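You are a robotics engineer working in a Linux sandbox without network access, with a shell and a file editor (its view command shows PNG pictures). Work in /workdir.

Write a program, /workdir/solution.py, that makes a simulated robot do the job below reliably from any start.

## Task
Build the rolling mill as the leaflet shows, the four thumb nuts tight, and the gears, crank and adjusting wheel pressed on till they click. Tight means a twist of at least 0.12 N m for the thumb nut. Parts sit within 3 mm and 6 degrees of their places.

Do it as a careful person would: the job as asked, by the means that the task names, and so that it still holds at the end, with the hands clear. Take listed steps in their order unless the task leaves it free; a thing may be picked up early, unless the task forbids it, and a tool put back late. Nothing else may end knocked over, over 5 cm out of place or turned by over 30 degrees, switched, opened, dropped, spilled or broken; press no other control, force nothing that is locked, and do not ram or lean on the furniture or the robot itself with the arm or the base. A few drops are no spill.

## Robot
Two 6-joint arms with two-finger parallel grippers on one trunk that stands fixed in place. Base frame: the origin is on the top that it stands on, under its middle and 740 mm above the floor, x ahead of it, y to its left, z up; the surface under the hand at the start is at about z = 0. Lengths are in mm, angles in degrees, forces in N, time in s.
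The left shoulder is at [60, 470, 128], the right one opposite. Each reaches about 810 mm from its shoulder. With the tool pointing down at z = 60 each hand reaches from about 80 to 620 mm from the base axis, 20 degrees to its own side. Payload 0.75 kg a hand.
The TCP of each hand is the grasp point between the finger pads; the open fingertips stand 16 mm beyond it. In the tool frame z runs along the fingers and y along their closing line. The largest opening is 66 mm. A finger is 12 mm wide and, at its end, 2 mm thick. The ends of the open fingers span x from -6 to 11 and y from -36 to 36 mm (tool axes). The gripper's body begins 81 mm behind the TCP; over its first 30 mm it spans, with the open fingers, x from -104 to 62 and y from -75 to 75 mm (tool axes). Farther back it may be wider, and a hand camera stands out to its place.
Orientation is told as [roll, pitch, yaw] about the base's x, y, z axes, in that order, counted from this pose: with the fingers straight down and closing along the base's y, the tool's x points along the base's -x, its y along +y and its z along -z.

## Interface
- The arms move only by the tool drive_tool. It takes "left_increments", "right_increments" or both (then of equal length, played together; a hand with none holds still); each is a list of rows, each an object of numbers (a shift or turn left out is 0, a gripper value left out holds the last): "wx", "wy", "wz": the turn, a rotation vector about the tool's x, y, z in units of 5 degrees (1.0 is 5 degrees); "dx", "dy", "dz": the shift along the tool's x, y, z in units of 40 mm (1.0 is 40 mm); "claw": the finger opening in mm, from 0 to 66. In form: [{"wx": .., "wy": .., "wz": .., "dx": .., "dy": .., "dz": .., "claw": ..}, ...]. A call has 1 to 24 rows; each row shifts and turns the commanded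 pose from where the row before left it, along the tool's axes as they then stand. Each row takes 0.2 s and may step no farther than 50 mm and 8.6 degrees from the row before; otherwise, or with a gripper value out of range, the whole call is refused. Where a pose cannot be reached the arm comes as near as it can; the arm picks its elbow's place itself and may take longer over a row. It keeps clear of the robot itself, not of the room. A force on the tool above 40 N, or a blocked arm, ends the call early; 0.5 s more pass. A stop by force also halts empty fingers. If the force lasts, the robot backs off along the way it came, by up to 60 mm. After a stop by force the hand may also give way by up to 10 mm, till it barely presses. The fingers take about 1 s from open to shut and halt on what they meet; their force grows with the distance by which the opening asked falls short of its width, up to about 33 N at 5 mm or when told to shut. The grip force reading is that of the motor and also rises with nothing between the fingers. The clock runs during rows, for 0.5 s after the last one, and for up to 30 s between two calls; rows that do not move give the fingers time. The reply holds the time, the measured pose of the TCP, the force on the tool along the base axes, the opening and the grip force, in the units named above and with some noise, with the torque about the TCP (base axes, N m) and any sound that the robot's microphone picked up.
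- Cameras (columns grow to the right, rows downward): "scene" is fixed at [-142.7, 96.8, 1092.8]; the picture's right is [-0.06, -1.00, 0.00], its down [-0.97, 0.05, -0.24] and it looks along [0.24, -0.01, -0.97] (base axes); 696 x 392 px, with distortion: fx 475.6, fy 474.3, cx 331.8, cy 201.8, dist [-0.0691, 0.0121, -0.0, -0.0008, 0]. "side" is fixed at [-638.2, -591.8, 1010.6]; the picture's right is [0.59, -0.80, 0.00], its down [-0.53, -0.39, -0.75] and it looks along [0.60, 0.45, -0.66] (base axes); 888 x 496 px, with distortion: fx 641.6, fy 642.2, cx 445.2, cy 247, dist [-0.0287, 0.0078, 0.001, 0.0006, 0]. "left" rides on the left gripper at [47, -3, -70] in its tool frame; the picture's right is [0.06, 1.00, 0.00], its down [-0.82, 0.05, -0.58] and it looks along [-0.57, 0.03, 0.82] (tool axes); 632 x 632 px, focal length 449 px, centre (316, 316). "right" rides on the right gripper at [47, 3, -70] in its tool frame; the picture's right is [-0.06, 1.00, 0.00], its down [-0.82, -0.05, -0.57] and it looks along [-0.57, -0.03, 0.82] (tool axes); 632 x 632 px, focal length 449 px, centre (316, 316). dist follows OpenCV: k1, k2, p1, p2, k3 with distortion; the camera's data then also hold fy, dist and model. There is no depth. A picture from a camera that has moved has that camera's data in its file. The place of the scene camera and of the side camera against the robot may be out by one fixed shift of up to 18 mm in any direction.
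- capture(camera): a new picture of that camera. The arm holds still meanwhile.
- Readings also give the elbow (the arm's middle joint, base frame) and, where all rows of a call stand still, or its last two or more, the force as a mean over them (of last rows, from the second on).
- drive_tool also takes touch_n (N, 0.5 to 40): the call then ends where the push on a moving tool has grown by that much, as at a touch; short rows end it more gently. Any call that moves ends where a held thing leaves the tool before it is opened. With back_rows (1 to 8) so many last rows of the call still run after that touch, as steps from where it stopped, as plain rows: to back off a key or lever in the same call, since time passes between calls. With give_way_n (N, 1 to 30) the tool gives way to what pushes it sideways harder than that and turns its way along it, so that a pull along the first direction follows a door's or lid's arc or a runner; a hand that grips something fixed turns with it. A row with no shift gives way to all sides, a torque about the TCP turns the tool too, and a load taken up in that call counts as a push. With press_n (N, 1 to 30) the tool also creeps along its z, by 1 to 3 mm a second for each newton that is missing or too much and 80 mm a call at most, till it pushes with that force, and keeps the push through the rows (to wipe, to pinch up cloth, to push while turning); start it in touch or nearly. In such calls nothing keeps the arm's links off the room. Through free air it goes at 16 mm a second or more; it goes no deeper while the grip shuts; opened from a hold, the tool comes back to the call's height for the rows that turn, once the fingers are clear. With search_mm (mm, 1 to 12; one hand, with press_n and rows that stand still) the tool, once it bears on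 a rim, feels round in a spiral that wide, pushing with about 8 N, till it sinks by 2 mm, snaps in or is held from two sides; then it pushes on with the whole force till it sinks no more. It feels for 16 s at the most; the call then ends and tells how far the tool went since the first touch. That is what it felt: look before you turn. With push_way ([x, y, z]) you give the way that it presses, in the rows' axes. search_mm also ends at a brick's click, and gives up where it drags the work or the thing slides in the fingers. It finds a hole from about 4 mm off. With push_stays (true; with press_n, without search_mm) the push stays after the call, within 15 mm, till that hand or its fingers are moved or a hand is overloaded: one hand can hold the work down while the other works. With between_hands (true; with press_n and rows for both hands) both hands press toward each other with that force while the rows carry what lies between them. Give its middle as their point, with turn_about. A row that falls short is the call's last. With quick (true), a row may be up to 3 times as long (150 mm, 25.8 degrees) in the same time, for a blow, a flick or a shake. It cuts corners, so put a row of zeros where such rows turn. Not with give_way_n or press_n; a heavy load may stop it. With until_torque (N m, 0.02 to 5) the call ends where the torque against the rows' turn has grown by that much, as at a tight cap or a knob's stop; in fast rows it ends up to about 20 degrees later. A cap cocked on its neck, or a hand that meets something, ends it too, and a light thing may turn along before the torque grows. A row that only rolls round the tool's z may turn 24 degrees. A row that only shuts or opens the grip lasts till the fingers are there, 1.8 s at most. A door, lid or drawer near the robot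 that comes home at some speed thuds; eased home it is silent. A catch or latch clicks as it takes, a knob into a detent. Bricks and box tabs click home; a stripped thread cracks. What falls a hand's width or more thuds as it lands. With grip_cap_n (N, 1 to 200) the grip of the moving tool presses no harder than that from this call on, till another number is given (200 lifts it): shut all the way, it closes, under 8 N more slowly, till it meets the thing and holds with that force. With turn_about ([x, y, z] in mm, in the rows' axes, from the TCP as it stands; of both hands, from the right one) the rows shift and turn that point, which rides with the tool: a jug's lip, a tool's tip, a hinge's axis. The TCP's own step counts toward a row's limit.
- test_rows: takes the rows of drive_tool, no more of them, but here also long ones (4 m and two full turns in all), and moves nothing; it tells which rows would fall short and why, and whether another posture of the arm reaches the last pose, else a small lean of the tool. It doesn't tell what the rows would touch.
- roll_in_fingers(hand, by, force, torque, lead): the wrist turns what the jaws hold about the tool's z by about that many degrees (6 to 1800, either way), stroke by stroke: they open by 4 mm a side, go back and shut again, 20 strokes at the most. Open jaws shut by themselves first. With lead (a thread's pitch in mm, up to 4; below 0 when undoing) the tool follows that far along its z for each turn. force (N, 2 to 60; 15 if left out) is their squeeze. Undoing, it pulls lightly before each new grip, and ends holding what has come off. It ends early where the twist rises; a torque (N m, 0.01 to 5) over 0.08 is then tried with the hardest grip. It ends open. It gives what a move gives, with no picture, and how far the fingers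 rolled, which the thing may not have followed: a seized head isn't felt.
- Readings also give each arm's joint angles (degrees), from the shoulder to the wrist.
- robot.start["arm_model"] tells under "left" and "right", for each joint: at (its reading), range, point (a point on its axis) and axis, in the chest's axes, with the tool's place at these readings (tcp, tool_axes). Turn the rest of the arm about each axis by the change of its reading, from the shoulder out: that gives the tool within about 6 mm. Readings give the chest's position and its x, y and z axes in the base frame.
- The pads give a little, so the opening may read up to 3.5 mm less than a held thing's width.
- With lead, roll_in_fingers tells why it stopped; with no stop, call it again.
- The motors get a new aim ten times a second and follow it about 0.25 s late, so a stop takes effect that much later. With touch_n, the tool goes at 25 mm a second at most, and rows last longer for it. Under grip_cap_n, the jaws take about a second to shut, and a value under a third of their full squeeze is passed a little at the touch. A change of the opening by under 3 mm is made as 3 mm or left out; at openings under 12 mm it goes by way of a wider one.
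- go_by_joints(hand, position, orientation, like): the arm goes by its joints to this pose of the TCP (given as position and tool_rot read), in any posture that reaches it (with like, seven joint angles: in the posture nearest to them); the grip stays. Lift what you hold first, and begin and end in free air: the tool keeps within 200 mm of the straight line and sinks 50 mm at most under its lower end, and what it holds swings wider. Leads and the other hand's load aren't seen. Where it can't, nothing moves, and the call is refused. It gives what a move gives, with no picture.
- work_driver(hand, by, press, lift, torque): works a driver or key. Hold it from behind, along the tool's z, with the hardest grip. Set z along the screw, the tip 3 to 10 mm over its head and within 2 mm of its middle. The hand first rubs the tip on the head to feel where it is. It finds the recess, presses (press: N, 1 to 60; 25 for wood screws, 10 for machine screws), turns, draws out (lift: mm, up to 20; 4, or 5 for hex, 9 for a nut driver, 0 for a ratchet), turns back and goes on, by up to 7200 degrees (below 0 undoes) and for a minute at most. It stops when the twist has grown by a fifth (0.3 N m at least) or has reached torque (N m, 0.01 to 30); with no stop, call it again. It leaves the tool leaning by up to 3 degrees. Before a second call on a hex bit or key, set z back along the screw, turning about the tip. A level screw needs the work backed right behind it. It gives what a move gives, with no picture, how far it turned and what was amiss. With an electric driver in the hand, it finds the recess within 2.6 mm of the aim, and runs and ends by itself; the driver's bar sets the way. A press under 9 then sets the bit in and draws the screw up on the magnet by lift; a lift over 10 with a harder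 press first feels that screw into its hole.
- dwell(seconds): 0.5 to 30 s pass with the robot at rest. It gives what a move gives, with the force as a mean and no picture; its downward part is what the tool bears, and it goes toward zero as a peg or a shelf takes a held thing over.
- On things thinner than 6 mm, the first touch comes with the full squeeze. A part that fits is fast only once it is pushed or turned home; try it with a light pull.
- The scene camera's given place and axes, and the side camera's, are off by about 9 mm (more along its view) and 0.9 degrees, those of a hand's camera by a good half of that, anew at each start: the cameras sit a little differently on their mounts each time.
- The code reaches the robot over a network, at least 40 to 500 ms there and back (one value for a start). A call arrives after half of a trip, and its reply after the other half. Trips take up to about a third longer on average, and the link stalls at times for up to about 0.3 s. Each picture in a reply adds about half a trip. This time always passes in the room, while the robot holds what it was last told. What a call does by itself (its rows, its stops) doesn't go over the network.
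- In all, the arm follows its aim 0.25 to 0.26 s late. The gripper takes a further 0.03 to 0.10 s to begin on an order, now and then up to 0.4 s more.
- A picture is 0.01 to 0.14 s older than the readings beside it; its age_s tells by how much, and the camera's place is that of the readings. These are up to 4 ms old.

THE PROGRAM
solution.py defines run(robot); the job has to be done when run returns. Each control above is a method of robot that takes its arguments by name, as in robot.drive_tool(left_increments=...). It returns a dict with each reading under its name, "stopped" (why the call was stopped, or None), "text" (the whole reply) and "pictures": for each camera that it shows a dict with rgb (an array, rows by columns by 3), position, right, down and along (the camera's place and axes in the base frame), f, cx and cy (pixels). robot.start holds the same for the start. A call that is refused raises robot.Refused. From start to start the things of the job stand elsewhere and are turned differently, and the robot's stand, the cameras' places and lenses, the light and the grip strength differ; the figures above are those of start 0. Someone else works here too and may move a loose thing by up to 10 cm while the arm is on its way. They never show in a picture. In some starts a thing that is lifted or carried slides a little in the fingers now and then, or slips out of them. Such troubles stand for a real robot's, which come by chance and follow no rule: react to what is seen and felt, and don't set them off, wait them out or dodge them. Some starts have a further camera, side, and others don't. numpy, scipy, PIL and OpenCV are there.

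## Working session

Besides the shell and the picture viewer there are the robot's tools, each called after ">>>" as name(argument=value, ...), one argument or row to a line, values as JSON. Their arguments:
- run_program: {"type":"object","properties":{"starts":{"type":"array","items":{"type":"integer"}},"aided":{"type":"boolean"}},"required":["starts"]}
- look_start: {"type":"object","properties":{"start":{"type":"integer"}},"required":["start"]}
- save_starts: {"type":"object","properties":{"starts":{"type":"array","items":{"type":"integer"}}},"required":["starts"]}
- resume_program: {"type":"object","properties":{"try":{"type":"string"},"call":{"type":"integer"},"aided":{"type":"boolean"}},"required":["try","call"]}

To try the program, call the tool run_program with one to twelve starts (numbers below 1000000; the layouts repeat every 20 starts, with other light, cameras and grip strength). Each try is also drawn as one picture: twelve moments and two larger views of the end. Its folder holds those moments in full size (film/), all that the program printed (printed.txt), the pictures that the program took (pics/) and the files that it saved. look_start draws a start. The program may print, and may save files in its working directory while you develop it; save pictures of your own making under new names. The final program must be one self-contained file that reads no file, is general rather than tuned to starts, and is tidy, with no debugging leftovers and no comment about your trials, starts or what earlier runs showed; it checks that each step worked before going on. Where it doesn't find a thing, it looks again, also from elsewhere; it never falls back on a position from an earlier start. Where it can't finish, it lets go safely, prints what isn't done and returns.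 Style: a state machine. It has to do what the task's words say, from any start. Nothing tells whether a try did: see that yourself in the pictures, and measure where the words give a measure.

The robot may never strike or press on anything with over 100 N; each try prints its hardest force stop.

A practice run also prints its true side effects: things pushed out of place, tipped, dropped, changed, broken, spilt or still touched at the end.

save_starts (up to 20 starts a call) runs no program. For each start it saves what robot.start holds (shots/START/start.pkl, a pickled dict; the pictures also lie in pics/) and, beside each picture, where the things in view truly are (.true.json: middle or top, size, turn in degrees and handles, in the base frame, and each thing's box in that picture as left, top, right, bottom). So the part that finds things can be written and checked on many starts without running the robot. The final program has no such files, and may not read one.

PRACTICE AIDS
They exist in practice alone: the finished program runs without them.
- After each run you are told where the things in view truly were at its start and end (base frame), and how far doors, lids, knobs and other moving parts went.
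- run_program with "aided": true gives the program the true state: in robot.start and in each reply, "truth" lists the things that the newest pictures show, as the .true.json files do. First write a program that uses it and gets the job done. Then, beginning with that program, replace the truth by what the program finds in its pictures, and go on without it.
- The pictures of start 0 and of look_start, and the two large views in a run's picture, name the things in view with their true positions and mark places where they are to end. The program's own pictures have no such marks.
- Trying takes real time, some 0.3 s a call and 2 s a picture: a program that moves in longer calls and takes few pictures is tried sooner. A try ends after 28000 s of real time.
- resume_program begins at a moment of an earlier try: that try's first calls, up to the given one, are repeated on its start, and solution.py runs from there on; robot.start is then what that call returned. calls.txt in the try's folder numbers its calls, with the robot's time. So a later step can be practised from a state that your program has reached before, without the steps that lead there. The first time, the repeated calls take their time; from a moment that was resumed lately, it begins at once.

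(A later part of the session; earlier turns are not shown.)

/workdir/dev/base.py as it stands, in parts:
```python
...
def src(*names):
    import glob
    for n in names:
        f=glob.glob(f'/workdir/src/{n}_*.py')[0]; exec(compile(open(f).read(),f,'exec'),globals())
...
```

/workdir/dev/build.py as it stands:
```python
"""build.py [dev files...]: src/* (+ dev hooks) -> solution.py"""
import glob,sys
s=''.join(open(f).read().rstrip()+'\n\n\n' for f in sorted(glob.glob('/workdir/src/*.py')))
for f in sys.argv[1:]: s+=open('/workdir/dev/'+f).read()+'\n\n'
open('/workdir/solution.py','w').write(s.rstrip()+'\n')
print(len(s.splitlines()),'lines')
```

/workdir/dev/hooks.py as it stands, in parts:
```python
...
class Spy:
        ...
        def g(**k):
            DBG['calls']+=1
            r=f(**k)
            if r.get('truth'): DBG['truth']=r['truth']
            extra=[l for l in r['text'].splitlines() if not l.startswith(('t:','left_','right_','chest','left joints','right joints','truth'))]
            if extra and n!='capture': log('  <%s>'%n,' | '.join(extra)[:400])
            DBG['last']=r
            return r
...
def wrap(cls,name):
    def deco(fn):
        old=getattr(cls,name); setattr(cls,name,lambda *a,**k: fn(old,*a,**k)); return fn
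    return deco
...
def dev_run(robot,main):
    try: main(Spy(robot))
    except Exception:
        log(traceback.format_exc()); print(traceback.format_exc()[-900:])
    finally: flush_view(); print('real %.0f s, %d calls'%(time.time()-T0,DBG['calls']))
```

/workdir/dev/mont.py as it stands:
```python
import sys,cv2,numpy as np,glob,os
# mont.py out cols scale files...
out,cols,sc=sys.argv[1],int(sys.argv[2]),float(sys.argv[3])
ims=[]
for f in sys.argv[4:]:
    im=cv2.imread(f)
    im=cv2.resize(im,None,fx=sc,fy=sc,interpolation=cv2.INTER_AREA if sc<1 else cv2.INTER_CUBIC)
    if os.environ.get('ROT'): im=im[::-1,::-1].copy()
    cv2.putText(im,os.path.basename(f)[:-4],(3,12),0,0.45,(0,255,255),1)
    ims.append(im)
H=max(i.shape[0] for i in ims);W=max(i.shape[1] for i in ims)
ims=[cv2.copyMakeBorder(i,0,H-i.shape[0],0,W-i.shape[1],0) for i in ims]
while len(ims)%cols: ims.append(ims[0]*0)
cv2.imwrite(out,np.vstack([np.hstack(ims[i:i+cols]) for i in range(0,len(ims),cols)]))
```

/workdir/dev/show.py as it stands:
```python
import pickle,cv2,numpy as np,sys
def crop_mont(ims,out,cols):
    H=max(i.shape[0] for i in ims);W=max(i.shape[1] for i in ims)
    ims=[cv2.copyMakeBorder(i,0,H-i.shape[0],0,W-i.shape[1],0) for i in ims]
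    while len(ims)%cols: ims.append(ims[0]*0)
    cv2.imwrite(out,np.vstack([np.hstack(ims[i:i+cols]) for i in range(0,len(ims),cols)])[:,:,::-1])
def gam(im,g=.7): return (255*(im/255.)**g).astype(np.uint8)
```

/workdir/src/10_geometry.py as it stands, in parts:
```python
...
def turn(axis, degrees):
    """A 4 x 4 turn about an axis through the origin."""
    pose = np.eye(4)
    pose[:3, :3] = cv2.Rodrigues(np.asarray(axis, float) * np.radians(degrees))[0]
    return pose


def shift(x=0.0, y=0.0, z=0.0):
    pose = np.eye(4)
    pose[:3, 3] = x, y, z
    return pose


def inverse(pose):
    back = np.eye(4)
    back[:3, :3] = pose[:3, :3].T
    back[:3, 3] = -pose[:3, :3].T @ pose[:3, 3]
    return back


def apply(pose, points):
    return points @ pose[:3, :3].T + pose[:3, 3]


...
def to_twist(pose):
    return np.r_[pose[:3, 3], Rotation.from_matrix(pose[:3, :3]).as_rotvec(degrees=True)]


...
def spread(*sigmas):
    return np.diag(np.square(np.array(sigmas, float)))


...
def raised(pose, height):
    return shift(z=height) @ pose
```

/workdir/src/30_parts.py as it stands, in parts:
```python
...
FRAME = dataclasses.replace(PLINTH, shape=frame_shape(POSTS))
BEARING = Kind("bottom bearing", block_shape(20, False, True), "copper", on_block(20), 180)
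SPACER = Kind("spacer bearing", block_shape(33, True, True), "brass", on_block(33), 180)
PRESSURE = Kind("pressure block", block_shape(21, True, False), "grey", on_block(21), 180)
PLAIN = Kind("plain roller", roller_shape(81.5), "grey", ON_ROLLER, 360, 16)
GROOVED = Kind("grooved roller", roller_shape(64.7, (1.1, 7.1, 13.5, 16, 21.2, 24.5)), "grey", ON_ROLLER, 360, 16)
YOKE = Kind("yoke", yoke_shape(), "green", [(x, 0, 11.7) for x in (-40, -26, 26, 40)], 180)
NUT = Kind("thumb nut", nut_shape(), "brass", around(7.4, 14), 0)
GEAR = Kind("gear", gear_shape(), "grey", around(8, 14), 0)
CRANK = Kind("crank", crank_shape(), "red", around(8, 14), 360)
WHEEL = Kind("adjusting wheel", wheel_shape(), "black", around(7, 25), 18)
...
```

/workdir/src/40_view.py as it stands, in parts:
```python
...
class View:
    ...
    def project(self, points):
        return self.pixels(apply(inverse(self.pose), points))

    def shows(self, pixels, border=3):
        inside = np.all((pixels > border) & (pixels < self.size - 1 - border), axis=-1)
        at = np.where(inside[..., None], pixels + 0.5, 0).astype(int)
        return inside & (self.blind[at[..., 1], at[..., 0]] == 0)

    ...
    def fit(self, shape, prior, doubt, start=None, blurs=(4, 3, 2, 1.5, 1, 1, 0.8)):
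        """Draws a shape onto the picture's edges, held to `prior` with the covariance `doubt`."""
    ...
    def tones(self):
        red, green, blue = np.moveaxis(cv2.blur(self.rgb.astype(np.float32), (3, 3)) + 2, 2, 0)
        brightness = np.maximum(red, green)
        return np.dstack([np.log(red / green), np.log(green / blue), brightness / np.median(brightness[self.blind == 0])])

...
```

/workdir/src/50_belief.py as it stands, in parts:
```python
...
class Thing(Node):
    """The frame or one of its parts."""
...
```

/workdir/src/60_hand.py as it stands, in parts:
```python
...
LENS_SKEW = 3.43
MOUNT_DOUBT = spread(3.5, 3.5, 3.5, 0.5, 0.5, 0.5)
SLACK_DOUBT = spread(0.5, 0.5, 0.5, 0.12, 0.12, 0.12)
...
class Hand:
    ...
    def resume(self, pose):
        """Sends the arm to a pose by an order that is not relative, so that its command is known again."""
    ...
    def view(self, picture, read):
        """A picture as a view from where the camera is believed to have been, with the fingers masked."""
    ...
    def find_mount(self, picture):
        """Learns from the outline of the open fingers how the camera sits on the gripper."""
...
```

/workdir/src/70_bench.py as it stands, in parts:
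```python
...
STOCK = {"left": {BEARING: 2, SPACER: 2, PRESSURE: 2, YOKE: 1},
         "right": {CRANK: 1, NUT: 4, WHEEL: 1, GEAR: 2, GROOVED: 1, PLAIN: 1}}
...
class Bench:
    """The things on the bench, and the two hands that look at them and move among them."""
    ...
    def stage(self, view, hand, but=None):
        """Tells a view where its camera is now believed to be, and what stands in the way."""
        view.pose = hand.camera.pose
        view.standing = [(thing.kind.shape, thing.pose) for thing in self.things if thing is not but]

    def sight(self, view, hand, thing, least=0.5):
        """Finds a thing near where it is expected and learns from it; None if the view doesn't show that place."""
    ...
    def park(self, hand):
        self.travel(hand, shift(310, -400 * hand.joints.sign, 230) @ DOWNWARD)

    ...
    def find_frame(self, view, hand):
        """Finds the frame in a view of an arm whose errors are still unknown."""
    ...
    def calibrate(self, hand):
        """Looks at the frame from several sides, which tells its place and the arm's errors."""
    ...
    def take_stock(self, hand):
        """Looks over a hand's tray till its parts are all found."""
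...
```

View /workdir/pics/a.png

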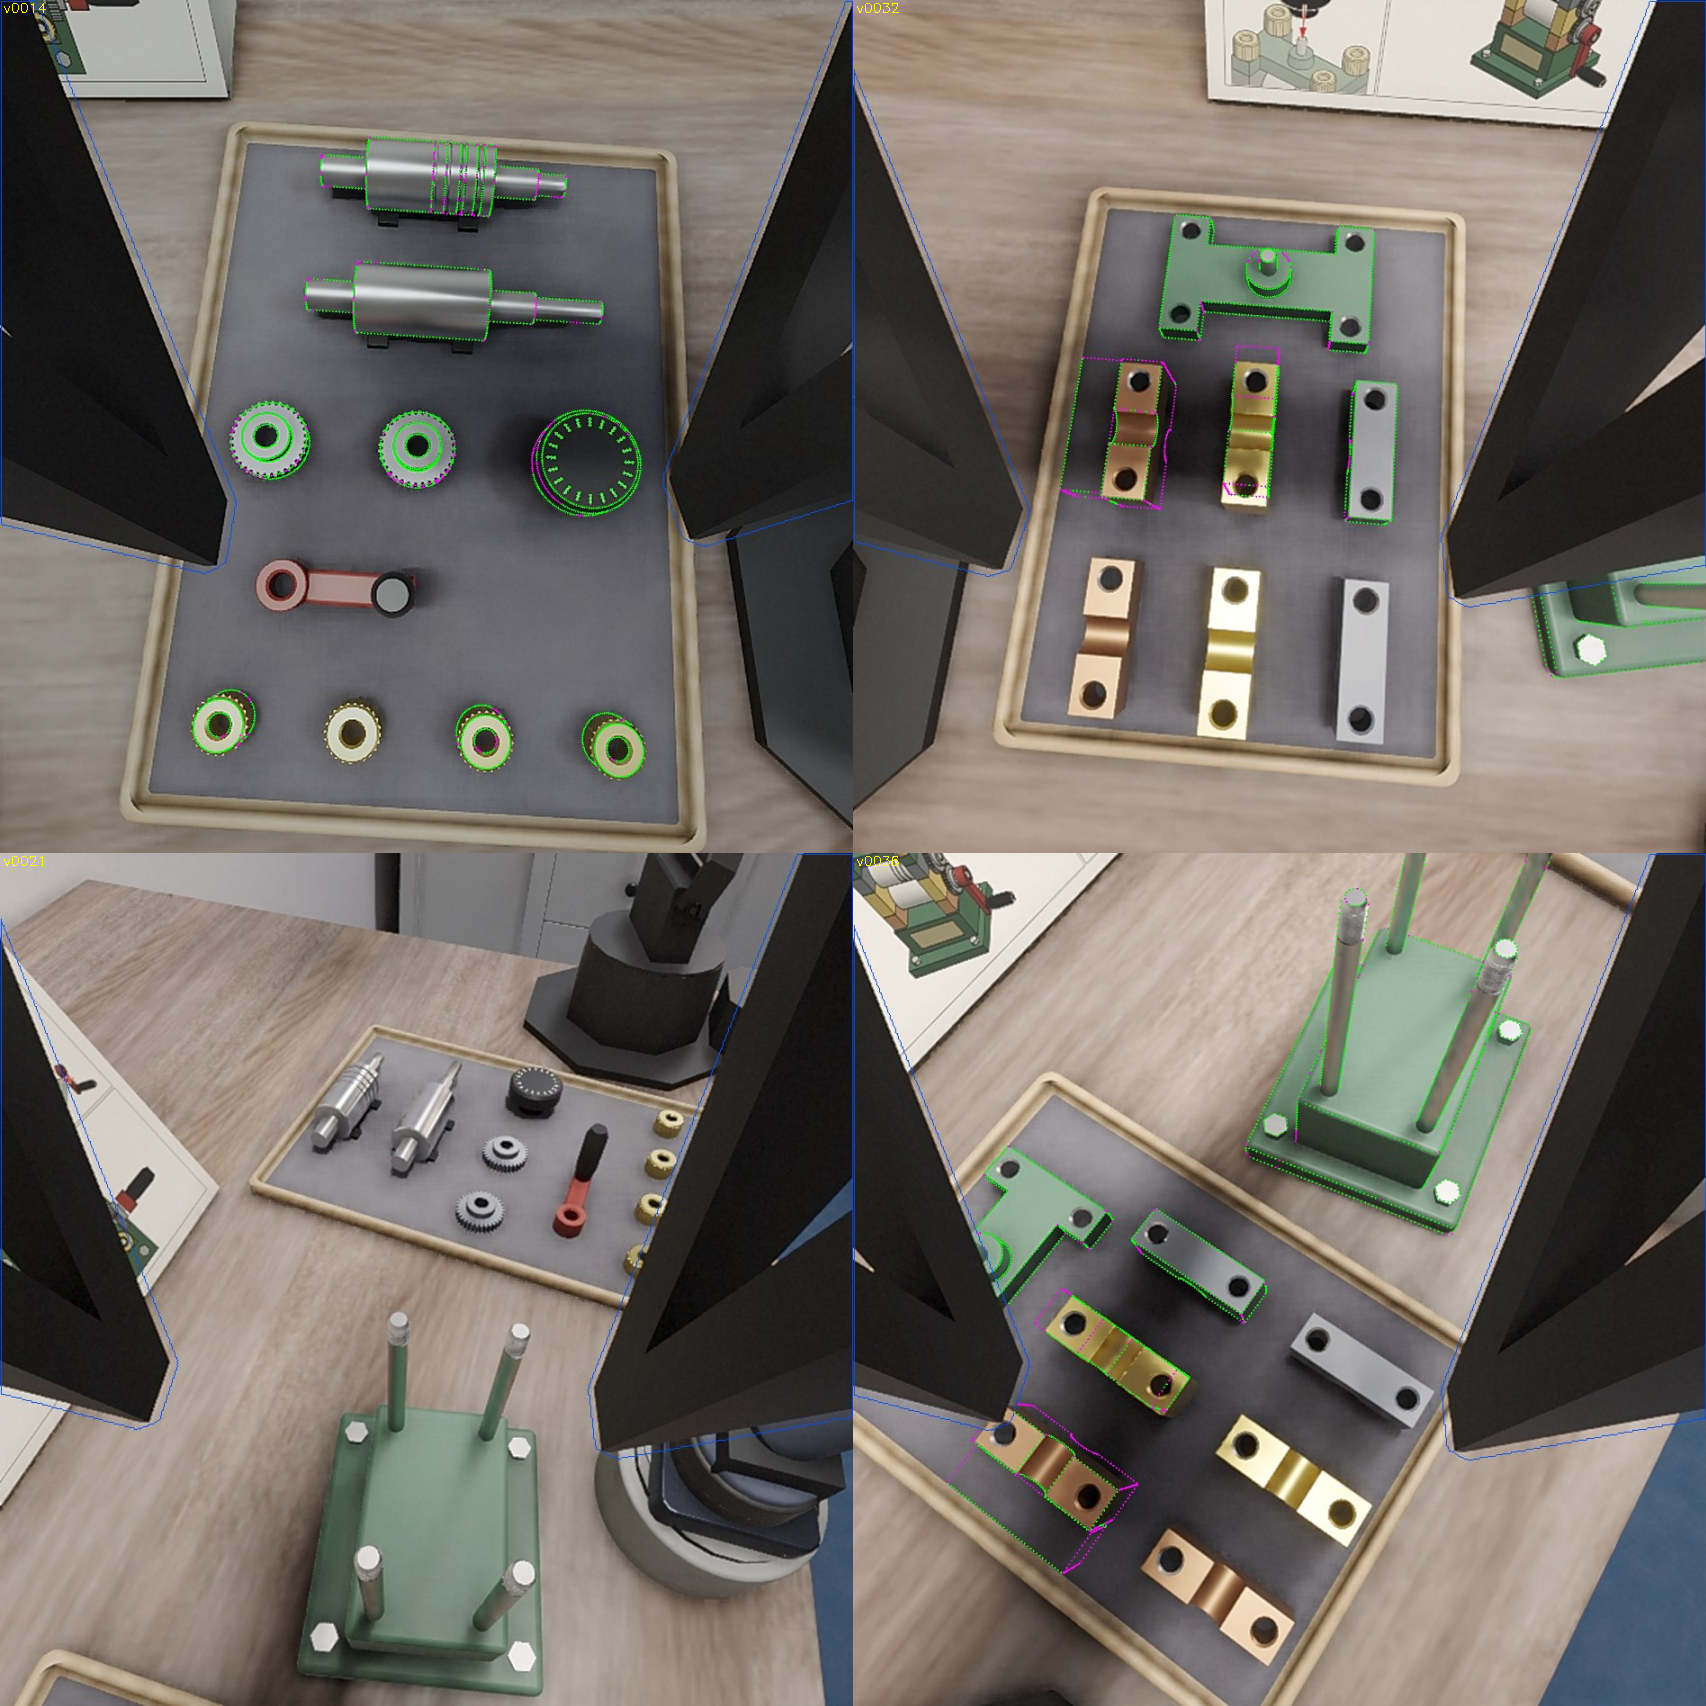

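```bash
cd /workdir; sed -i 's/MOUNT_DOUBT = spread(3.5, 3.5, 3.5/MOUNT_DOUBT = spread(4, 4, 7/' src/60_hand.py
cat > dev/x_collect.py <<'E'
REC=[]
@wrap(Hand,'snap')
def _(old,self):
    p,r=old(self); REC.append((self.side,DBG.get('phase'),p,r,self.width)); return p,r
def main(robot):
    b=Bench(robot); L,R=b.hands['left'],b.hands['right']
    b.discover=lambda *a,**k: []
    for h in (L,R): h.resume(raised(h.tool.pose,20))
    b.park(L)
    try:
      for h in (R,L):
        DBG['phase']='frame'
        try: b.calibrate(h)
        except Setback as e: print(e)
        DBG['phase']='tray'; b.take_stock(h)
        if h is R: b.park(h)
    finally: pickle.dump((robot.start,REC),open('rec.pkl','wb'))
def run(robot): dev_run(robot,main)
E
python3 dev/build.py hooks.py x_collect.py
```

```text
1197 lines
```

>>> run_program(
  starts=[20,23,24,26,29,33,35,38],
)

```text
start 20: the program ran to its end; ended at 76 s after 36 calls; force stops 0; side effects: none; picture: runs/009_start20/film.png
truly, at the start (base frame, mm): mill frame middle [129.0, 60.0, 73.0], turned -80.0 degrees; bottom bearing middle [68.0, 297.0, 16.0], turned -90.0 degrees; bottom bearing middle [153.0, 297.0, 16.0], turned -90.0 degrees; spacer bearing middle [68.0, 245.0, 23.0], turned -90.0 degrees; spacer bearing middle [153.0, 245.0, 23.0], turned -90.0 degrees; pressure block middle [67.0, 193.0, 17.0], turned -90.0 degrees; pressure block middle [152.0, 193.0, 17.0], turned -90.0 degrees; plain roller middle [210.0, -248.0, 22.0], turned -5.0 degrees; grooved roller middle [276.0, -246.0, 22.0], turned -5.0 degrees; yoke middle [234.0, 244.0, 22.0], turned -90.0 degrees; thumb nut middle [36.0, -149.0, 13.0], turned -95.0 degrees; thumb nut middle [31.0, -201.0, 13.0], turned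 -95.0 degrees; thumb nut middle [26.0, -252.0, 13.0], turned -95.0 degrees; thumb nut middle [21.0, -304.0, 13.0], turned -95.0 degrees; gear middle [151.0, -163.0, 13.0], turned -95.0 degrees; gear middle [145.0, -229.0, 13.0], turned -95.0 degrees
truly, at the end (base frame, mm): mill frame middle [129.0, 60.0, 73.0], turned -80.0 degrees; bottom bearing middle [68.0, 297.0, 16.0], turned -90.0 degrees; bottom bearing middle [153.0, 297.0, 16.0], turned -90.0 degrees; spacer bearing middle [68.0, 245.0, 23.0], turned -90.0 degrees; spacer bearing middle [153.0, 245.0, 23.0], turned -90.0 degrees; pressure block middle [67.0, 193.0, 17.0], turned -90.0 degrees; pressure block middle [152.0, 193.0, 17.0], turned -90.0 degrees; plain roller middle [210.0, -248.0, 22.0], turned -5.0 degrees; grooved roller middle [276.0, -246.0, 22.0], turned -5.0 degrees; yoke middle [234.0, 244.0, 22.0], turned -90.0 degrees; thumb nut middle [36.0, -149.0, 13.0], turned -95.0 degrees; thumb nut middle [31.0, -201.0, 13.0], turned -95.0 degrees; thumb nut middle [26.0, -252.0, 13.0], turned -95.0 degrees; thumb nut middle [21.0, -304.0, 13.0], turned -95.0 degrees; gear middle [151.0, -163.0, 13.0], turned -95.0 degrees; gear middle [145.0, -229.0, 13.0], turned -95.0 degrees
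real 99 s, 36 calls

start 23: the program ran to its end; ended at 93 s after 44 calls; force stops 0; side effects: none; picture: runs/009_start23/film.png
truly, at the start (base frame, mm): mill frame middle [154.0, 36.0, 73.0], turned -103.0 degrees; bottom bearing middle [73.0, 296.0, 16.0], turned -96.0 degrees; bottom bearing middle [158.0, 287.0, 16.0], turned -96.0 degrees; spacer bearing middle [67.0, 244.0, 23.0], turned -96.0 degrees; spacer bearing middle [152.0, 235.0, 23.0], turned -96.0 degrees; pressure block middle [62.0, 193.0, 17.0], turned -96.0 degrees; pressure block middle [146.0, 183.0, 17.0], turned -96.0 degrees; plain roller middle [196.0, -239.0, 22.0], turned 4.0 degrees; grooved roller middle [261.0, -226.0, 22.0], turned 4.0 degrees; yoke middle [232.0, 226.0, 22.0], turned -96.0 degrees; thumb nut middle [9.0, -168.0, 13.0], turned -86.0 degrees; thumb nut middle [12.0, -219.0, 13.0], turned -86.0 degrees; thumb nut middle [15.0, -271.0, 13.0], turned -86.0 degrees; thumb nut middle [19.0, -323.0, 13.0], turned -86.0 degrees; gear middle [125.0, -164.0, 13.0], turned -86.0 degrees; gear middle [129.0, -230.0, 13.0], turned -86.0 degrees
truly, at the end (base frame, mm): mill frame middle [154.0, 36.0, 73.0], turned -103.0 degrees; bottom bearing middle [73.0, 296.0, 16.0], turned -96.0 degrees; bottom bearing middle [158.0, 287.0, 16.0], turned -96.0 degrees; spacer bearing middle [67.0, 244.0, 23.0], turned -96.0 degrees; spacer bearing middle [152.0, 235.0, 23.0], turned -96.0 degrees; pressure block middle [62.0, 193.0, 17.0], turned -96.0 degrees; pressure block middle [146.0, 183.0, 17.0], turned -96.0 degrees; plain roller middle [196.0, -239.0, 22.0], turned 4.0 degrees; grooved roller middle [261.0, -226.0, 22.0], turned 4.0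 degrees; yoke middle [232.0, 226.0, 22.0], turned -96.0 degrees; thumb nut middle [9.0, -168.0, 13.0], turned -86.0 degrees; thumb nut middle [12.0, -219.0, 13.0], turned -86.0 degrees; thumb nut middle [15.0, -271.0, 13.0], turned -86.0 degrees; thumb nut middle [19.0, -323.0, 13.0], turned -86.0 degrees; gear middle [125.0, -164.0, 13.0], turned -86.0 degrees; gear middle [129.0, -230.0, 13.0], turned -86.0 degrees
real 118 s, 44 calls

start 24: the program ran to its end; ended at 77 s after 43 calls; force stops 0; side effects: none; picture: runs/009_start24/film.png
truly, at the start (base frame, mm): mill frame middle [131.0, 22.0, 73.0], turned -70.0 degrees; bottom bearing middle [91.0, 281.0, 16.0], turned -88.0 degrees; bottom bearing middle [176.0, 284.0, 16.0], turned -88.0 degrees; spacer bearing middle [93.0, 229.0, 23.0], turned -88.0 degrees; spacer bearing middle [178.0, 232.0, 23.0], turned -88.0 degrees; pressure block middle [95.0, 177.0, 17.0], turned -88.0 degrees; pressure block middle [180.0, 181.0, 17.0], turned -88.0 degrees; plain roller middle [215.0, -223.0, 22.0], turned 3.0 degrees; grooved roller middle [280.0, -211.0, 22.0], turned 3.0 degrees; yoke middle [259.0, 236.0, 22.0], turned -88.0 degrees; thumb nut middle [28.0, -148.0, 13.0], turned -87.0 degrees; thumb nut middle [31.0, -200.0, 13.0], turned -87.0 degrees; thumb nut middle [33.0, -252.0, 13.0], turned -87.0 degrees; thumb nut middle [36.0, -304.0, 13.0], turned -87.0 degrees; gear middle [145.0, -147.0, 13.0], turned -87.0 degrees; gear middle [148.0, -213.0, 13.0], turned -87.0 degrees
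truly, at the end (base frame, mm): mill frame middle [131.0, 22.0, 73.0], turned -70.0 degrees; bottom bearing middle [91.0, 281.0, 16.0], turned -88.0 degrees; bottom bearing middle [176.0, 284.0, 16.0], turned -88.0 degrees; spacer bearing middle [93.0, 229.0, 23.0], turned -88.0 degrees; spacer bearing middle [178.0, 232.0, 23.0], turned -88.0 degrees; pressure block middle [95.0, 177.0, 17.0], turned -88.0 degrees; pressure block middle [180.0, 181.0, 17.0], turned -88.0 degrees; plain roller middle [215.0, -223.0, 22.0], turned 3.0 degrees; grooved roller middle [280.0, -211.0, 22.0], turned 3.0 degrees; yoke middle [259.0, 236.0, 22.0], turned -88.0 degrees; thumb nut middle [28.0, -148.0, 13.0], turned -87.0 degrees; thumb nut middle [31.0, -200.0, 13.0], turned -87.0 degrees; thumb nut middle [33.0, -252.0, 13.0], turned -87.0 degrees; thumb nut middle [36.0, -304.0, 13.0], turned -87.0 degrees; gear middle [145.0, -147.0, 13.0], turned -87.0 degrees; gear middle [148.0, -213.0, 13.0], turned -87.0 degrees
real 109 s, 43 calls

start 26: the program ran to its end; ended at 108 s after 50 calls; force stops 0; side effects: none; picture: runs/009_start26/film.png
truly, at the start (base frame, mm): mill frame middle [169.0, -1.0, 73.0], turned -61.0 degrees; bottom bearing middle [69.0, 294.0, 16.0], turned -103.0 degrees; bottom bearing middle [152.0, 275.0, 16.0], turned -103.0 degrees; spacer bearing middle [58.0, 243.0, 23.0], turned -103.0 degrees; spacer bearing middle [141.0, 225.0, 23.0], turned -103.0 degrees; pressure block middle [47.0, 192.0, 17.0], turned -103.0 degrees; pressure block middle [130.0, 174.0, 17.0], turned -103.0 degrees; plain roller middle [216.0, -251.0, 22.0], turned -3.0 degrees; grooved roller middle [282.0, -246.0, 22.0], turned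 -3.0 degrees; yoke middle [220.0, 207.0, 22.0], turned -103.0 degrees; thumb nut middle [38.0, -158.0, 13.0], turned -93.0 degrees; thumb nut middle [36.0, -210.0, 13.0], turned -93.0 degrees; thumb nut middle [33.0, -262.0, 13.0], turned -93.0 degrees; thumb nut middle [30.0, -314.0, 13.0], turned -93.0 degrees; gear middle [154.0, -169.0, 13.0], turned -93.0 degrees; gear middle [150.0, -234.0, 13.0], turned -93.0 degrees
truly, at the end (base frame, mm): mill frame middle [169.0, -1.0, 73.0], turned -61.0 degrees; bottom bearing middle [69.0, 294.0, 16.0], turned -103.0 degrees; bottom bearing middle [152.0, 275.0, 16.0], turned -103.0 degrees; spacer bearing middle [58.0, 243.0, 23.0], turned -103.0 degrees; spacer bearing middle [141.0, 225.0, 23.0], turned -103.0 degrees; pressure block middle [47.0, 192.0, 17.0], turned -103.0 degrees; pressure block middle [130.0, 174.0, 17.0], turned -103.0 degrees; plain roller middle [216.0, -251.0, 22.0], turned -3.0 degrees; grooved roller middle [282.0, -246.0, 22.0], turned -3.0 degrees; yoke middle [220.0, 207.0, 22.0], turned -103.0 degrees; thumb nut middle [38.0, -158.0, 13.0], turned -93.0 degrees; thumb nut middle [36.0, -210.0, 13.0], turned -93.0 degrees; thumb nut middle [33.0, -262.0, 13.0], turned -93.0 degrees; thumb nut middle [30.0, -314.0, 13.0], turned -93.0 degrees; gear middle [154.0, -169.0, 13.0], turned -93.0 degrees; gear middle [150.0, -234.0, 13.0], turned -93.0 degrees
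real 133 s, 50 calls

start 29: the program ran to its end; ended at 93 s after 42 calls; force stops 0; side effects: none; picture: runs/009_start29/film.png
truly, at the start (base frame, mm): mill frame middle [188.0, 48.0, 73.0], turned -114.0 degrees; bottom bearing middle [58.0, 295.0, 16.0], turned -90.0 degrees; bottom bearing middle [143.0, 296.0, 16.0], turned -90.0 degrees; spacer bearing middle [59.0, 243.0, 23.0], turned -90.0 degrees; spacer bearing middle [144.0, 244.0, 23.0], turned -90.0 degrees; pressure block middle [59.0, 191.0, 17.0], turned -90.0 degrees; pressure block middle [144.0, 192.0, 17.0], turned -90.0 degrees; plain roller middle [204.0, -255.0, 22.0], turned -9.0 degrees; grooved roller middle [270.0, -256.0, 22.0], turned -9.0 degrees; yoke middle [225.0, 244.0, 22.0], turned -90.0 degrees; thumb nut middle [36.0, -145.0, 13.0], turned -99.0 degrees; thumb nut middle [28.0, -196.0, 13.0], turned -99.0 degrees; thumb nut middle [20.0, -247.0, 13.0], turned -99.0 degrees; thumb nut middle [12.0, -299.0, 13.0], turned -99.0 degrees; gear middle [150.0, -166.0, 13.0], turned -99.0 degrees; gear middle [140.0, -232.0, 13.0], turned -99.0 degrees
truly, at the end (base frame, mm): mill frame middle [188.0, 48.0, 73.0], turned -114.0 degrees; bottom bearing middle [58.0, 295.0, 16.0], turned -90.0 degrees; bottom bearing middle [143.0, 296.0, 16.0], turned -90.0 degrees; spacer bearing middle [59.0, 243.0, 23.0], turned -90.0 degrees; spacer bearing middle [144.0, 244.0, 23.0], turned -90.0 degrees; pressure block middle [59.0, 191.0, 17.0], turned -90.0 degrees; pressure block middle [144.0, 192.0, 17.0], turned -90.0 degrees; plain roller middle [204.0, -255.0, 22.0], turned -9.0 degrees; grooved roller middle [270.0, -256.0, 22.0], turned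 -9.0 degrees; yoke middle [225.0, 244.0, 22.0], turned -90.0 degrees; thumb nut middle [36.0, -145.0, 13.0], turned -99.0 degrees; thumb nut middle [28.0, -196.0, 13.0], turned -99.0 degrees; thumb nut middle [20.0, -247.0, 13.0], turned -99.0 degrees; thumb nut middle [12.0, -299.0, 13.0], turned -99.0 degrees; gear middle [150.0, -166.0, 13.0], turned -99.0 degrees; gear middle [140.0, -232.0, 13.0], turned -99.0 degrees
real 113 s, 42 calls

start 33: the program ran to its end; ended at 94 s after 50 calls; force stops 0; side effects: none; picture: runs/009_start33/film.png
truly, at the start (base frame, mm): mill frame middle [202.0, 14.0, 73.0], turned -62.0 degrees; bottom bearing middle [76.0, 276.0, 16.0], turned -84.0 degrees; bottom bearing middle [161.0, 285.0, 16.0], turned -84.0 degrees; spacer bearing middle [81.0, 225.0, 23.0], turned -84.0 degrees; spacer bearing middle [166.0, 233.0, 23.0], turned -84.0 degrees; pressure block middle [87.0, 173.0, 17.0], turned -84.0 degrees; pressure block middle [171.0, 181.0, 17.0], turned -84.0 degrees; plain roller middle [198.0, -233.0, 22.0], turned 1.0 degrees; grooved roller middle [263.0, -224.0, 22.0], turned 1.0 degrees; yoke middle [247.0, 241.0, 22.0], turned -84.0 degrees; thumb nut middle [14.0, -152.0, 13.0], turned -89.0 degrees; thumb nut middle [15.0, -204.0, 13.0], turned -89.0 degrees; thumb nut middle [15.0, -256.0, 13.0], turned -89.0 degrees; thumb nut middle [16.0, -308.0, 13.0], turned -89.0 degrees; gear middle [130.0, -155.0, 13.0], turned -89.0 degrees; gear middle [131.0, -221.0, 13.0], turned -89.0 degrees
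truly, at the end (base frame, mm): mill frame middle [202.0, 14.0, 73.0], turned -62.0 degrees; bottom bearing middle [76.0, 276.0, 16.0], turned -84.0 degrees; bottom bearing middle [161.0, 285.0, 16.0], turned -84.0 degrees; spacer bearing middle [81.0, 225.0, 23.0], turned -84.0 degrees; spacer bearing middle [166.0, 233.0, 23.0], turned -84.0 degrees; pressure block middle [87.0, 173.0, 17.0], turned -84.0 degrees; pressure block middle [171.0, 181.0, 17.0], turned -84.0 degrees; plain roller middle [198.0, -233.0, 22.0], turned 1.0 degrees; grooved roller middle [263.0, -224.0, 22.0], turned 1.0 degrees; yoke middle [247.0, 241.0, 22.0], turned -84.0 degrees; thumb nut middle [14.0, -152.0, 13.0], turned -89.0 degrees; thumb nut middle [15.0, -204.0, 13.0], turned -89.0 degrees; thumb nut middle [15.0, -256.0, 13.0], turned -89.0 degrees; thumb nut middle [16.0, -308.0, 13.0], turned -89.0 degrees; gear middle [130.0, -155.0, 13.0], turned -89.0 degrees; gear middle [131.0, -221.0, 13.0], turned -89.0 degrees
real 127 s, 50 calls

start 35: the program ran to its end; ended at 76 s after 40 calls; force stops 0; side effects: none; picture: runs/009_start35/film.png
truly, at the start (base frame, mm): mill frame middle [134.0, 11.0, 73.0], turned -88.0 degrees; bottom bearing middle [58.0, 293.0, 16.0], turned -87.0 degrees; bottom bearing middle [143.0, 297.0, 16.0], turned -87.0 degrees; spacer bearing middle [61.0, 241.0, 23.0], turned -87.0 degrees; spacer bearing middle [146.0, 245.0, 23.0], turned -87.0 degrees; pressure block middle [63.0, 189.0, 17.0], turned -87.0 degrees; pressure block middle [148.0, 193.0, 17.0], turned -87.0 degrees; plain roller middle [191.0, -231.0, 22.0], turned 6.0 degrees; grooved roller middle [255.0, -217.0, 22.0], turned 6.0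 degrees; yoke middle [227.0, 249.0, 22.0], turned -87.0 degrees; thumb nut middle [1.0, -166.0, 13.0], turned -84.0 degrees; thumb nut middle [6.0, -218.0, 13.0], turned -84.0 degrees; thumb nut middle [11.0, -270.0, 13.0], turned -84.0 degrees; thumb nut middle [16.0, -322.0, 13.0], turned -84.0 degrees; gear middle [117.0, -159.0, 13.0], turned -84.0 degrees; gear middle [124.0, -225.0, 13.0], turned -84.0 degrees
truly, at the end (base frame, mm): mill frame middle [134.0, 11.0, 73.0], turned -88.0 degrees; bottom bearing middle [58.0, 293.0, 16.0], turned -87.0 degrees; bottom bearing middle [143.0, 297.0, 16.0], turned -87.0 degrees; spacer bearing middle [61.0, 241.0, 23.0], turned -87.0 degrees; spacer bearing middle [146.0, 245.0, 23.0], turned -87.0 degrees; pressure block middle [63.0, 189.0, 17.0], turned -87.0 degrees; pressure block middle [148.0, 193.0, 17.0], turned -87.0 degrees; plain roller middle [191.0, -231.0, 22.0], turned 6.0 degrees; grooved roller middle [255.0, -217.0, 22.0], turned 6.0 degrees; yoke middle [227.0, 249.0, 22.0], turned -87.0 degrees; thumb nut middle [1.0, -166.0, 13.0], turned -84.0 degrees; thumb nut middle [6.0, -218.0, 13.0], turned -84.0 degrees; thumb nut middle [11.0, -270.0, 13.0], turned -84.0 degrees; thumb nut middle [16.0, -322.0, 13.0], turned -84.0 degrees; gear middle [117.0, -159.0, 13.0], turned -84.0 degrees; gear middle [124.0, -225.0, 13.0], turned -84.0 degrees
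real 104 s, 40 calls

start 38: the program ran to its end; ended at 92 s after 44 calls; force stops 0; side effects: none; picture: runs/009_start38/film.png
truly, at the start (base frame, mm): mill frame middle [202.0, 39.0, 73.0], turned -115.0 degrees; bottom bearing middle [60.0, 303.0, 16.0], turned -94.0 degrees; bottom bearing middle [145.0, 297.0, 16.0], turned -94.0 degrees; spacer bearing middle [57.0, 251.0, 23.0], turned -94.0 degrees; spacer bearing middle [141.0, 245.0, 23.0], turned -94.0 degrees; pressure block middle [53.0, 199.0, 17.0], turned -94.0 degrees; pressure block middle [138.0, 193.0, 17.0], turned -94.0 degrees; plain roller middle [197.0, -234.0, 22.0], turned 3.0 degrees; grooved roller middle [261.0, -222.0, 22.0], turned 3.0 degrees; yoke middle [222.0, 240.0, 22.0], turned -94.0 degrees; thumb nut middle [10.0, -160.0, 13.0], turned -87.0 degrees; thumb nut middle [12.0, -212.0, 13.0], turned -87.0 degrees; thumb nut middle [15.0, -264.0, 13.0], turned -87.0 degrees; thumb nut middle [18.0, -316.0, 13.0], turned -87.0 degrees; gear middle [126.0, -158.0, 13.0], turned -87.0 degrees; gear middle [129.0, -224.0, 13.0], turned -87.0 degrees
truly, at the end (base frame, mm): mill frame middle [202.0, 39.0, 73.0], turned -115.0 degrees; bottom bearing middle [60.0, 303.0, 16.0], turned -94.0 degrees; bottom bearing middle [145.0, 297.0, 16.0], turned -94.0 degrees; spacer bearing middle [57.0, 251.0, 23.0], turned -94.0 degrees; spacer bearing middle [141.0, 245.0, 23.0], turned -94.0 degrees; pressure block middle [53.0, 199.0, 17.0], turned -94.0 degrees; pressure block middle [138.0, 193.0, 17.0], turned -94.0 degrees; plain roller middle [197.0, -234.0, 22.0], turned 3.0 degrees; grooved roller middle [261.0, -222.0, 22.0], turned 3.0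 degrees; yoke middle [222.0, 240.0, 22.0], turned -94.0 degrees; thumb nut middle [10.0, -160.0, 13.0], turned -87.0 degrees; thumb nut middle [12.0, -212.0, 13.0], turned -87.0 degrees; thumb nut middle [15.0, -264.0, 13.0], turned -87.0 degrees; thumb nut middle [18.0, -316.0, 13.0], turned -87.0 degrees; gear middle [126.0, -158.0, 13.0], turned -87.0 degrees; gear middle [129.0, -224.0, 13.0], turned -87.0 degrees
real 117 s, 44 calls
```

```bash
cd /workdir; stat -c '%y %n' solution.py runs/009*/log.txt; cat runs/009_start23/calls.txt | head -12;  cut -c1-60 runs/009_start23/log.txt | head -16; ROT=1 python3 dev/mont.py pics/a.png 6 0.45 $(for s in 20 23 24 26 29 33 35 38; do ls runs/009_start$s/pics/*_left.png | sed -n '2p'; ls runs/009_start$s/pics/*_left.png | tail -3 | head -1;  ls runs/009_start$s/pics/*_right.png | tail -3 | head -1; done)
```

```text
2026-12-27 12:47:19.557239211 +0000 solution.py
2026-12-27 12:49:47.351699400 +0000 runs/009_start20/log.txt
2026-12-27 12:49:40.599699703 +0000 runs/009_start23/log.txt
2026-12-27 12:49:57.275698954 +0000 runs/009_start24/log.txt
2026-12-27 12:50:21.939697846 +0000 runs/009_start26/log.txt
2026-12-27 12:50:03.607698670 +0000 runs/009_start29/log.txt
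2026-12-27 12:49:50.187699272 +0000 runs/009_start33/log.txt
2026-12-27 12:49:26.923700317 +0000 runs/009_start35/log.txt
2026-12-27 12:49:40.103699725 +0000 runs/009_start38/log.txt
1 1.0 s go_by_joints
2 2.1 s go_by_joints
3 4.6 s drive_tool
4 9.7 s drive_tool
5 10.0 s capture
6 16.7 s drive_tool
7 17.0 s capture
8 21.4 s drive_tool
9 21.7 s capture
10 25.5 s drive_tool
11 25.8 s capture
12 28.7 s drive_tool
[   3    3]    travel l [310. 400. 230.] off [ 1.2 -2.7 -2.5
[   4    7]    travel r [148.8  -51.35 263.66] off [-1.73  7
[   5   17]    admit frame 0.69 2061 [153.68  35.13  -0.  ] 
[   6   21]    travel r [ 128.43 -101.01  205.89] off [-0.4 
[   7   24]    sight r frame True 0.68 2393 [-1.22  2.   -1.
[   8   27]    travel r [128.11  20.57 230.64] off [-1.18 -0
[   9   29]    sight r frame True 0.68 2393 [ 1.45 -0.43  0.
[  10   31]    travel r [165.41  13.39 230.61] off [-5.88 -0
[  11   33]    sight r frame True 0.69 2285 [ 0.4   0.95 -0.
[  12   36]    travel r [196.64  16.29 205.37] off [ 0.86  3
[  13   38]    sight r frame True 0.70 2484 [-0.27  0.55 -0.
[  15   45]    travel r [ 198.92 -235.    202.36] off [ 1.71
[  17   48]    travel r [ 108.92 -235.    202.36] off [-0.06
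[  19   52]    travel r [ 207.31 -229.88  202.36] off [-1.86
[  21   55]    travel r [  94.46 -227.27  202.36] off [ 0.43
[  22   57]    sight r frame True 0.71 1104 [ 0.91  0.07 -0.
```

View /workdir/pics/a.png

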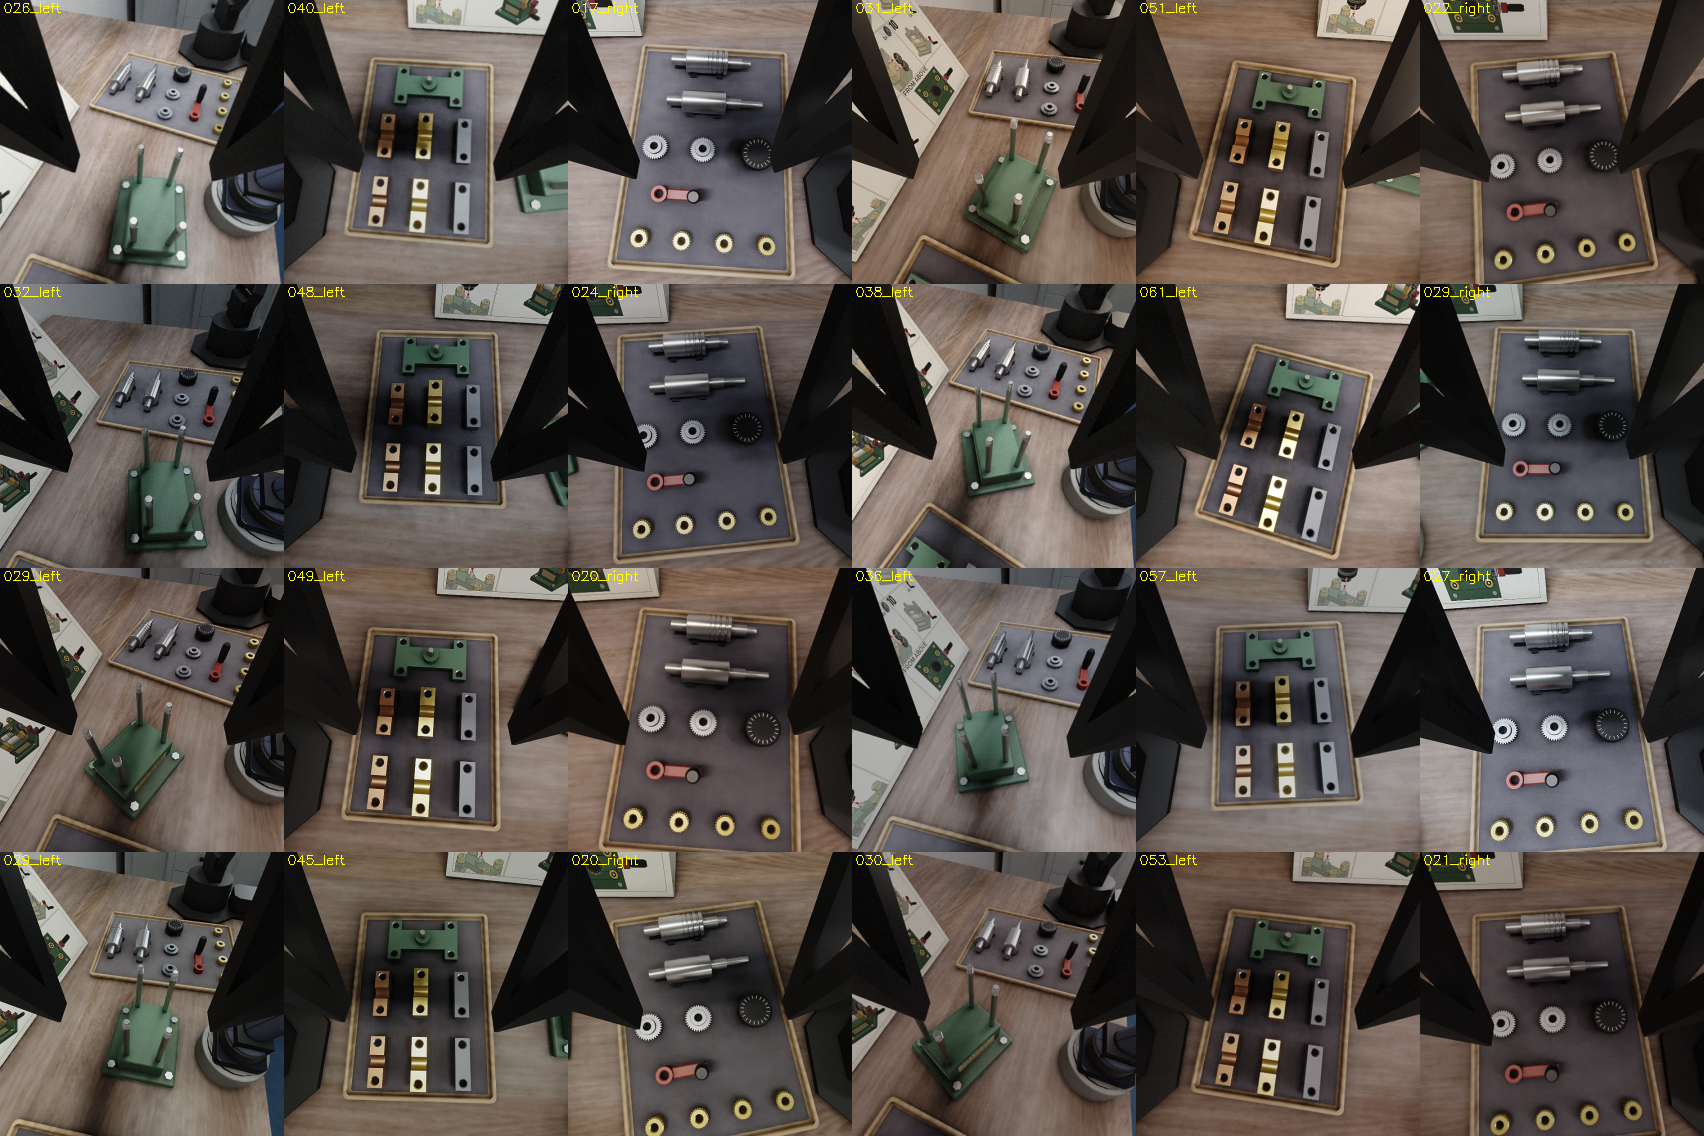

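```bash
cd /workdir; cat > dev/replay.py <<'E'
exec(open('/workdir/dev/base.py').read()); src('10','20','30','40','50','55','60','70')
import json,glob
KINDS={k.name:k for k in (BEARING,SPACER,PRESSURE,PLAIN,GROOVED,YOKE,NUT,GEAR,CRANK,WHEEL,FRAME)}
def truth(n):
    out=[]
    for t in json.load(open(f'/workdir/shots/{n%20}/pics/000_scene.true.json'))['things']:
        k=KINDS.get(t['name'],FRAME); yaw=t['yaw']
        if k in(PLAIN,GROOVED): T=shift(*t['centre'])@turn(Z,yaw-90)@shift(-15 if k is PLAIN else -6.5)
        else: T=shift(*t['centre'][:2],0 if k is FRAME else 6)@turn(Z,yaw)
        out.append((k,T))
    return out
def load(n):
    st,rec=pickle.load(open(glob.glob(f'/workdir/runs/009_start{n}/rec.pkl')[0],'rb'))
    class R: start=st
    b=Bench(R); return b,rec
def cal(b,h,rec,say=False):
    found=False
    for i,(side,ph,p,r,w) in enumerate([x for x in rec if x[0]==h.side and x[1]=='frame']):
        if i==0: h.find_mount(p)
        v=b.view(h,(p,r)); t=time.time()
        a=found and b.sight(v,h,b.frame); c=a or b.find_frame(v,h); found=found or c
        if say: print('s' if a else 'F' if c else 'x',end='')
    if say: print(' ',end='')
STARTS=[20,23,24,26,29,33,35,38]
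E
cat > /tmp/g.py <<'E'
exec(open('/workdir/dev/replay.py').read())
D={};ims=[]
for n in STARTS:
    b,rec=load(n)
    for h in (b.hands['right'],b.hands['left']): cal(b,h,rec,True)
    tr=truth(n); g=[T for k,T in tr if k is GEAR]
    tr+=[(CRANK,g[0]@shift(7,-62,0)),(WHEEL,g[0]@shift(137,-6,0))]
    for k,T in tr[1:]: b.things.append(Thing(b.belief,k,T,spread(*([2,2] if k not in(CRANK,WHEEL) else [4,4]),.3,.1,.1,1 if k is not WHEEL else 5)))
    for side,ph,p,r,w in rec:
        if ph!='tray': continue
        h=b.hands[side]; v=b.view(h,(p,r))
        for t in b.things:
            if t.kind is not FRAME and t.kind not in STOCK[side]: continue
            ok=b.sight(v,h,t); b.stage(v,h,t)
            if ok is not None:
                f=v.fit(t.kind.shape,t.pose,spread(.5,.5,.5,.1,.1,.3),blurs=(1.5,1,.8))
                u=v.project(apply(t.pose,np.array(t.kind.spots))); m=v.shows(u)
                D.setdefault(t.kind.name+' s',[]).append(f.score)
                if ok and m.all(): D.setdefault(t.kind.name,[]).extend(v.tones[u[:,1].astype(int),u[:,0].astype(int)]); D.setdefault(t.kind.name+' d',[]).append(to_twist(inverse(t.pose)@f.pose))
    print(n,'frame',to_twist(inverse(tr[0][1])@b.frame.pose),'crank',to_twist(inverse(tr[-2][1])@b.things[-2].pose)[:2],'wheel',to_twist(inverse(tr[-1][1])@b.things[-1].pose)[:2])
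    for (k,T),t in zip(tr,b.things): D.setdefault(k.name+' e',[]).append(to_twist(inverse(T)@t.pose))
for k in KINDS:
    a=np.array(D[k]); print('%-16s'%k,'score',np.percentile(D[k+' s'],[0,10,50]),'rg',np.percentile(a[:,0],[1,50,99]),'gb',np.percentile(a[:,1],[1,50,99]),'v',np.percentile(a[:,2],[1,50,99]),'err',np.mean(D[k+' e'],0)[:3],np.std(D[k+' e'],0)[:3])
E
time python3 /tmp/g.py
```

```text
Fss Fsss 20 frame [ 1.14  0.15 -0.8   0.02  0.03  0.02] crank [ 7.76 -0.57] wheel [1.83 0.17]
Fssss Fsssss 23 frame [-0.36 -0.32 -0.77  0.14 -0.01  0.67] crank [ 6.66 -0.02] wheel [0.08 1.71]
Fsssss Fssss 24 frame [ 2.94  2.75 -0.17 -0.12  0.13 -0.92] crank [7.51 2.22] wheel [2.07 2.1 ]
Fssssss Fssssss 26 frame [-0.47  0.17 -0.39  0.17  0.05  0.45] crank [7.62 1.21] wheel [0.72 3.75]
Fsss Fsssss 29 frame [ 0.62 -2.22 -0.38  0.1  -0.02 -0.21] crank [ 8.29 -1.93] wheel [1.68 0.11]
Fssssss Fssssss 33 frame [-0.65 -0.3  -0.87  0.01  0.07 -0.62] crank [ 6.81 -0.83] wheel [0.84 0.26]
Fsss Fssss 35 frame [0.19 1.33 0.03 0.07 0.05 0.15] crank [6.1  0.63] wheel [0.14 1.03]
Fsss Fssssss 38 frame [ 3.25  0.71 -0.7   0.13  0.1  -0.67] crank [ 8.42 -3.49] wheel [ 2.58 -3.27]
bottom bearing   score [0.63 0.69 0.73] rg [0.05 0.17 0.56] gb [0.07 0.25 0.56] v [0.56 1.74 2.3 ] err [0.48 0.86 0.03] [0.94 3.07 0.09]
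spacer bearing   score [0.66 0.75 0.82] rg [-0.02  0.03  0.3 ] gb [0.01 0.11 0.92] v [0.59 1.97 2.57] err [0.34 0.63 0.1 ] [0.88 2.63 0.11]
pressure block   score [0.51 0.66 0.75] rg [-0.09 -0.02  0.07] gb [-0.14 -0.03  0.03] v [0.54 1.35 1.67] err [0.27 0.59 0.05] [0.88 2.39 0.05]
plain roller     score [0.17 0.53 0.61] rg [-0.04  0.    0.1 ] gb [-0.04 -0.    0.06] v [1.15 1.89 2.49] err [ 0.39 -0.66 -0.23] [1.05 1.92 0.07]
grooved roller   score [0.57 0.6  0.64] rg [-0.05  0.01  0.13] gb [-0.04  0.02  0.08] v [0.71 1.17 1.77] err [ 0.57 -0.88  0.16] [1.53 1.74 0.13]
yoke             score [0.68 0.7  0.76] rg [-0.48 -0.26 -0.14] gb [0.1  0.19 0.31] v [0.48 1.   1.32] err [ 0.95  0.84 -0.08] [1.6  2.55 0.13]
thumb nut        score [0.69 0.73 0.77] rg [-0.02  0.05  0.13] gb [0.04 0.29 0.53] v [1.7  2.21 2.8 ] err [ 0.21 -0.26  0.13] [0.73 1.78 0.06]
gear             score [0.67 0.69 0.74] rg [-0.06  0.    0.07] gb [-0.06  0.    0.03] v [0.42 1.85 2.43] err [ 0.38 -0.6  -0.07] [0.87 1.69 0.11]
crank            score [0.62 0.7  0.75] rg [0.19 0.44 0.79] gb [-0.    0.05  0.2 ] v [1.42 1.68 1.97] err [ 7.4  -0.35 -0.24] [0.76 1.69 0.12]
adjusting wheel  score [0.53 0.58 0.74] rg [-0.08  0.    0.15] gb [-0.12 -0.03  0.09] v [0.13 0.42 0.82] err [1.24 0.73 0.04] [0.87 1.9  0.12]
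frame            score [0.64 0.66 0.73] rg [-0.32 -0.26  0.23] gb [0.1  0.2  0.32] v [0.65 1.14 1.28] err [ 0.83  0.28 -0.51] [1.42 1.34 0.31]
real	1m45.264s
user	2m19.694s
sys	0m0.753s
```

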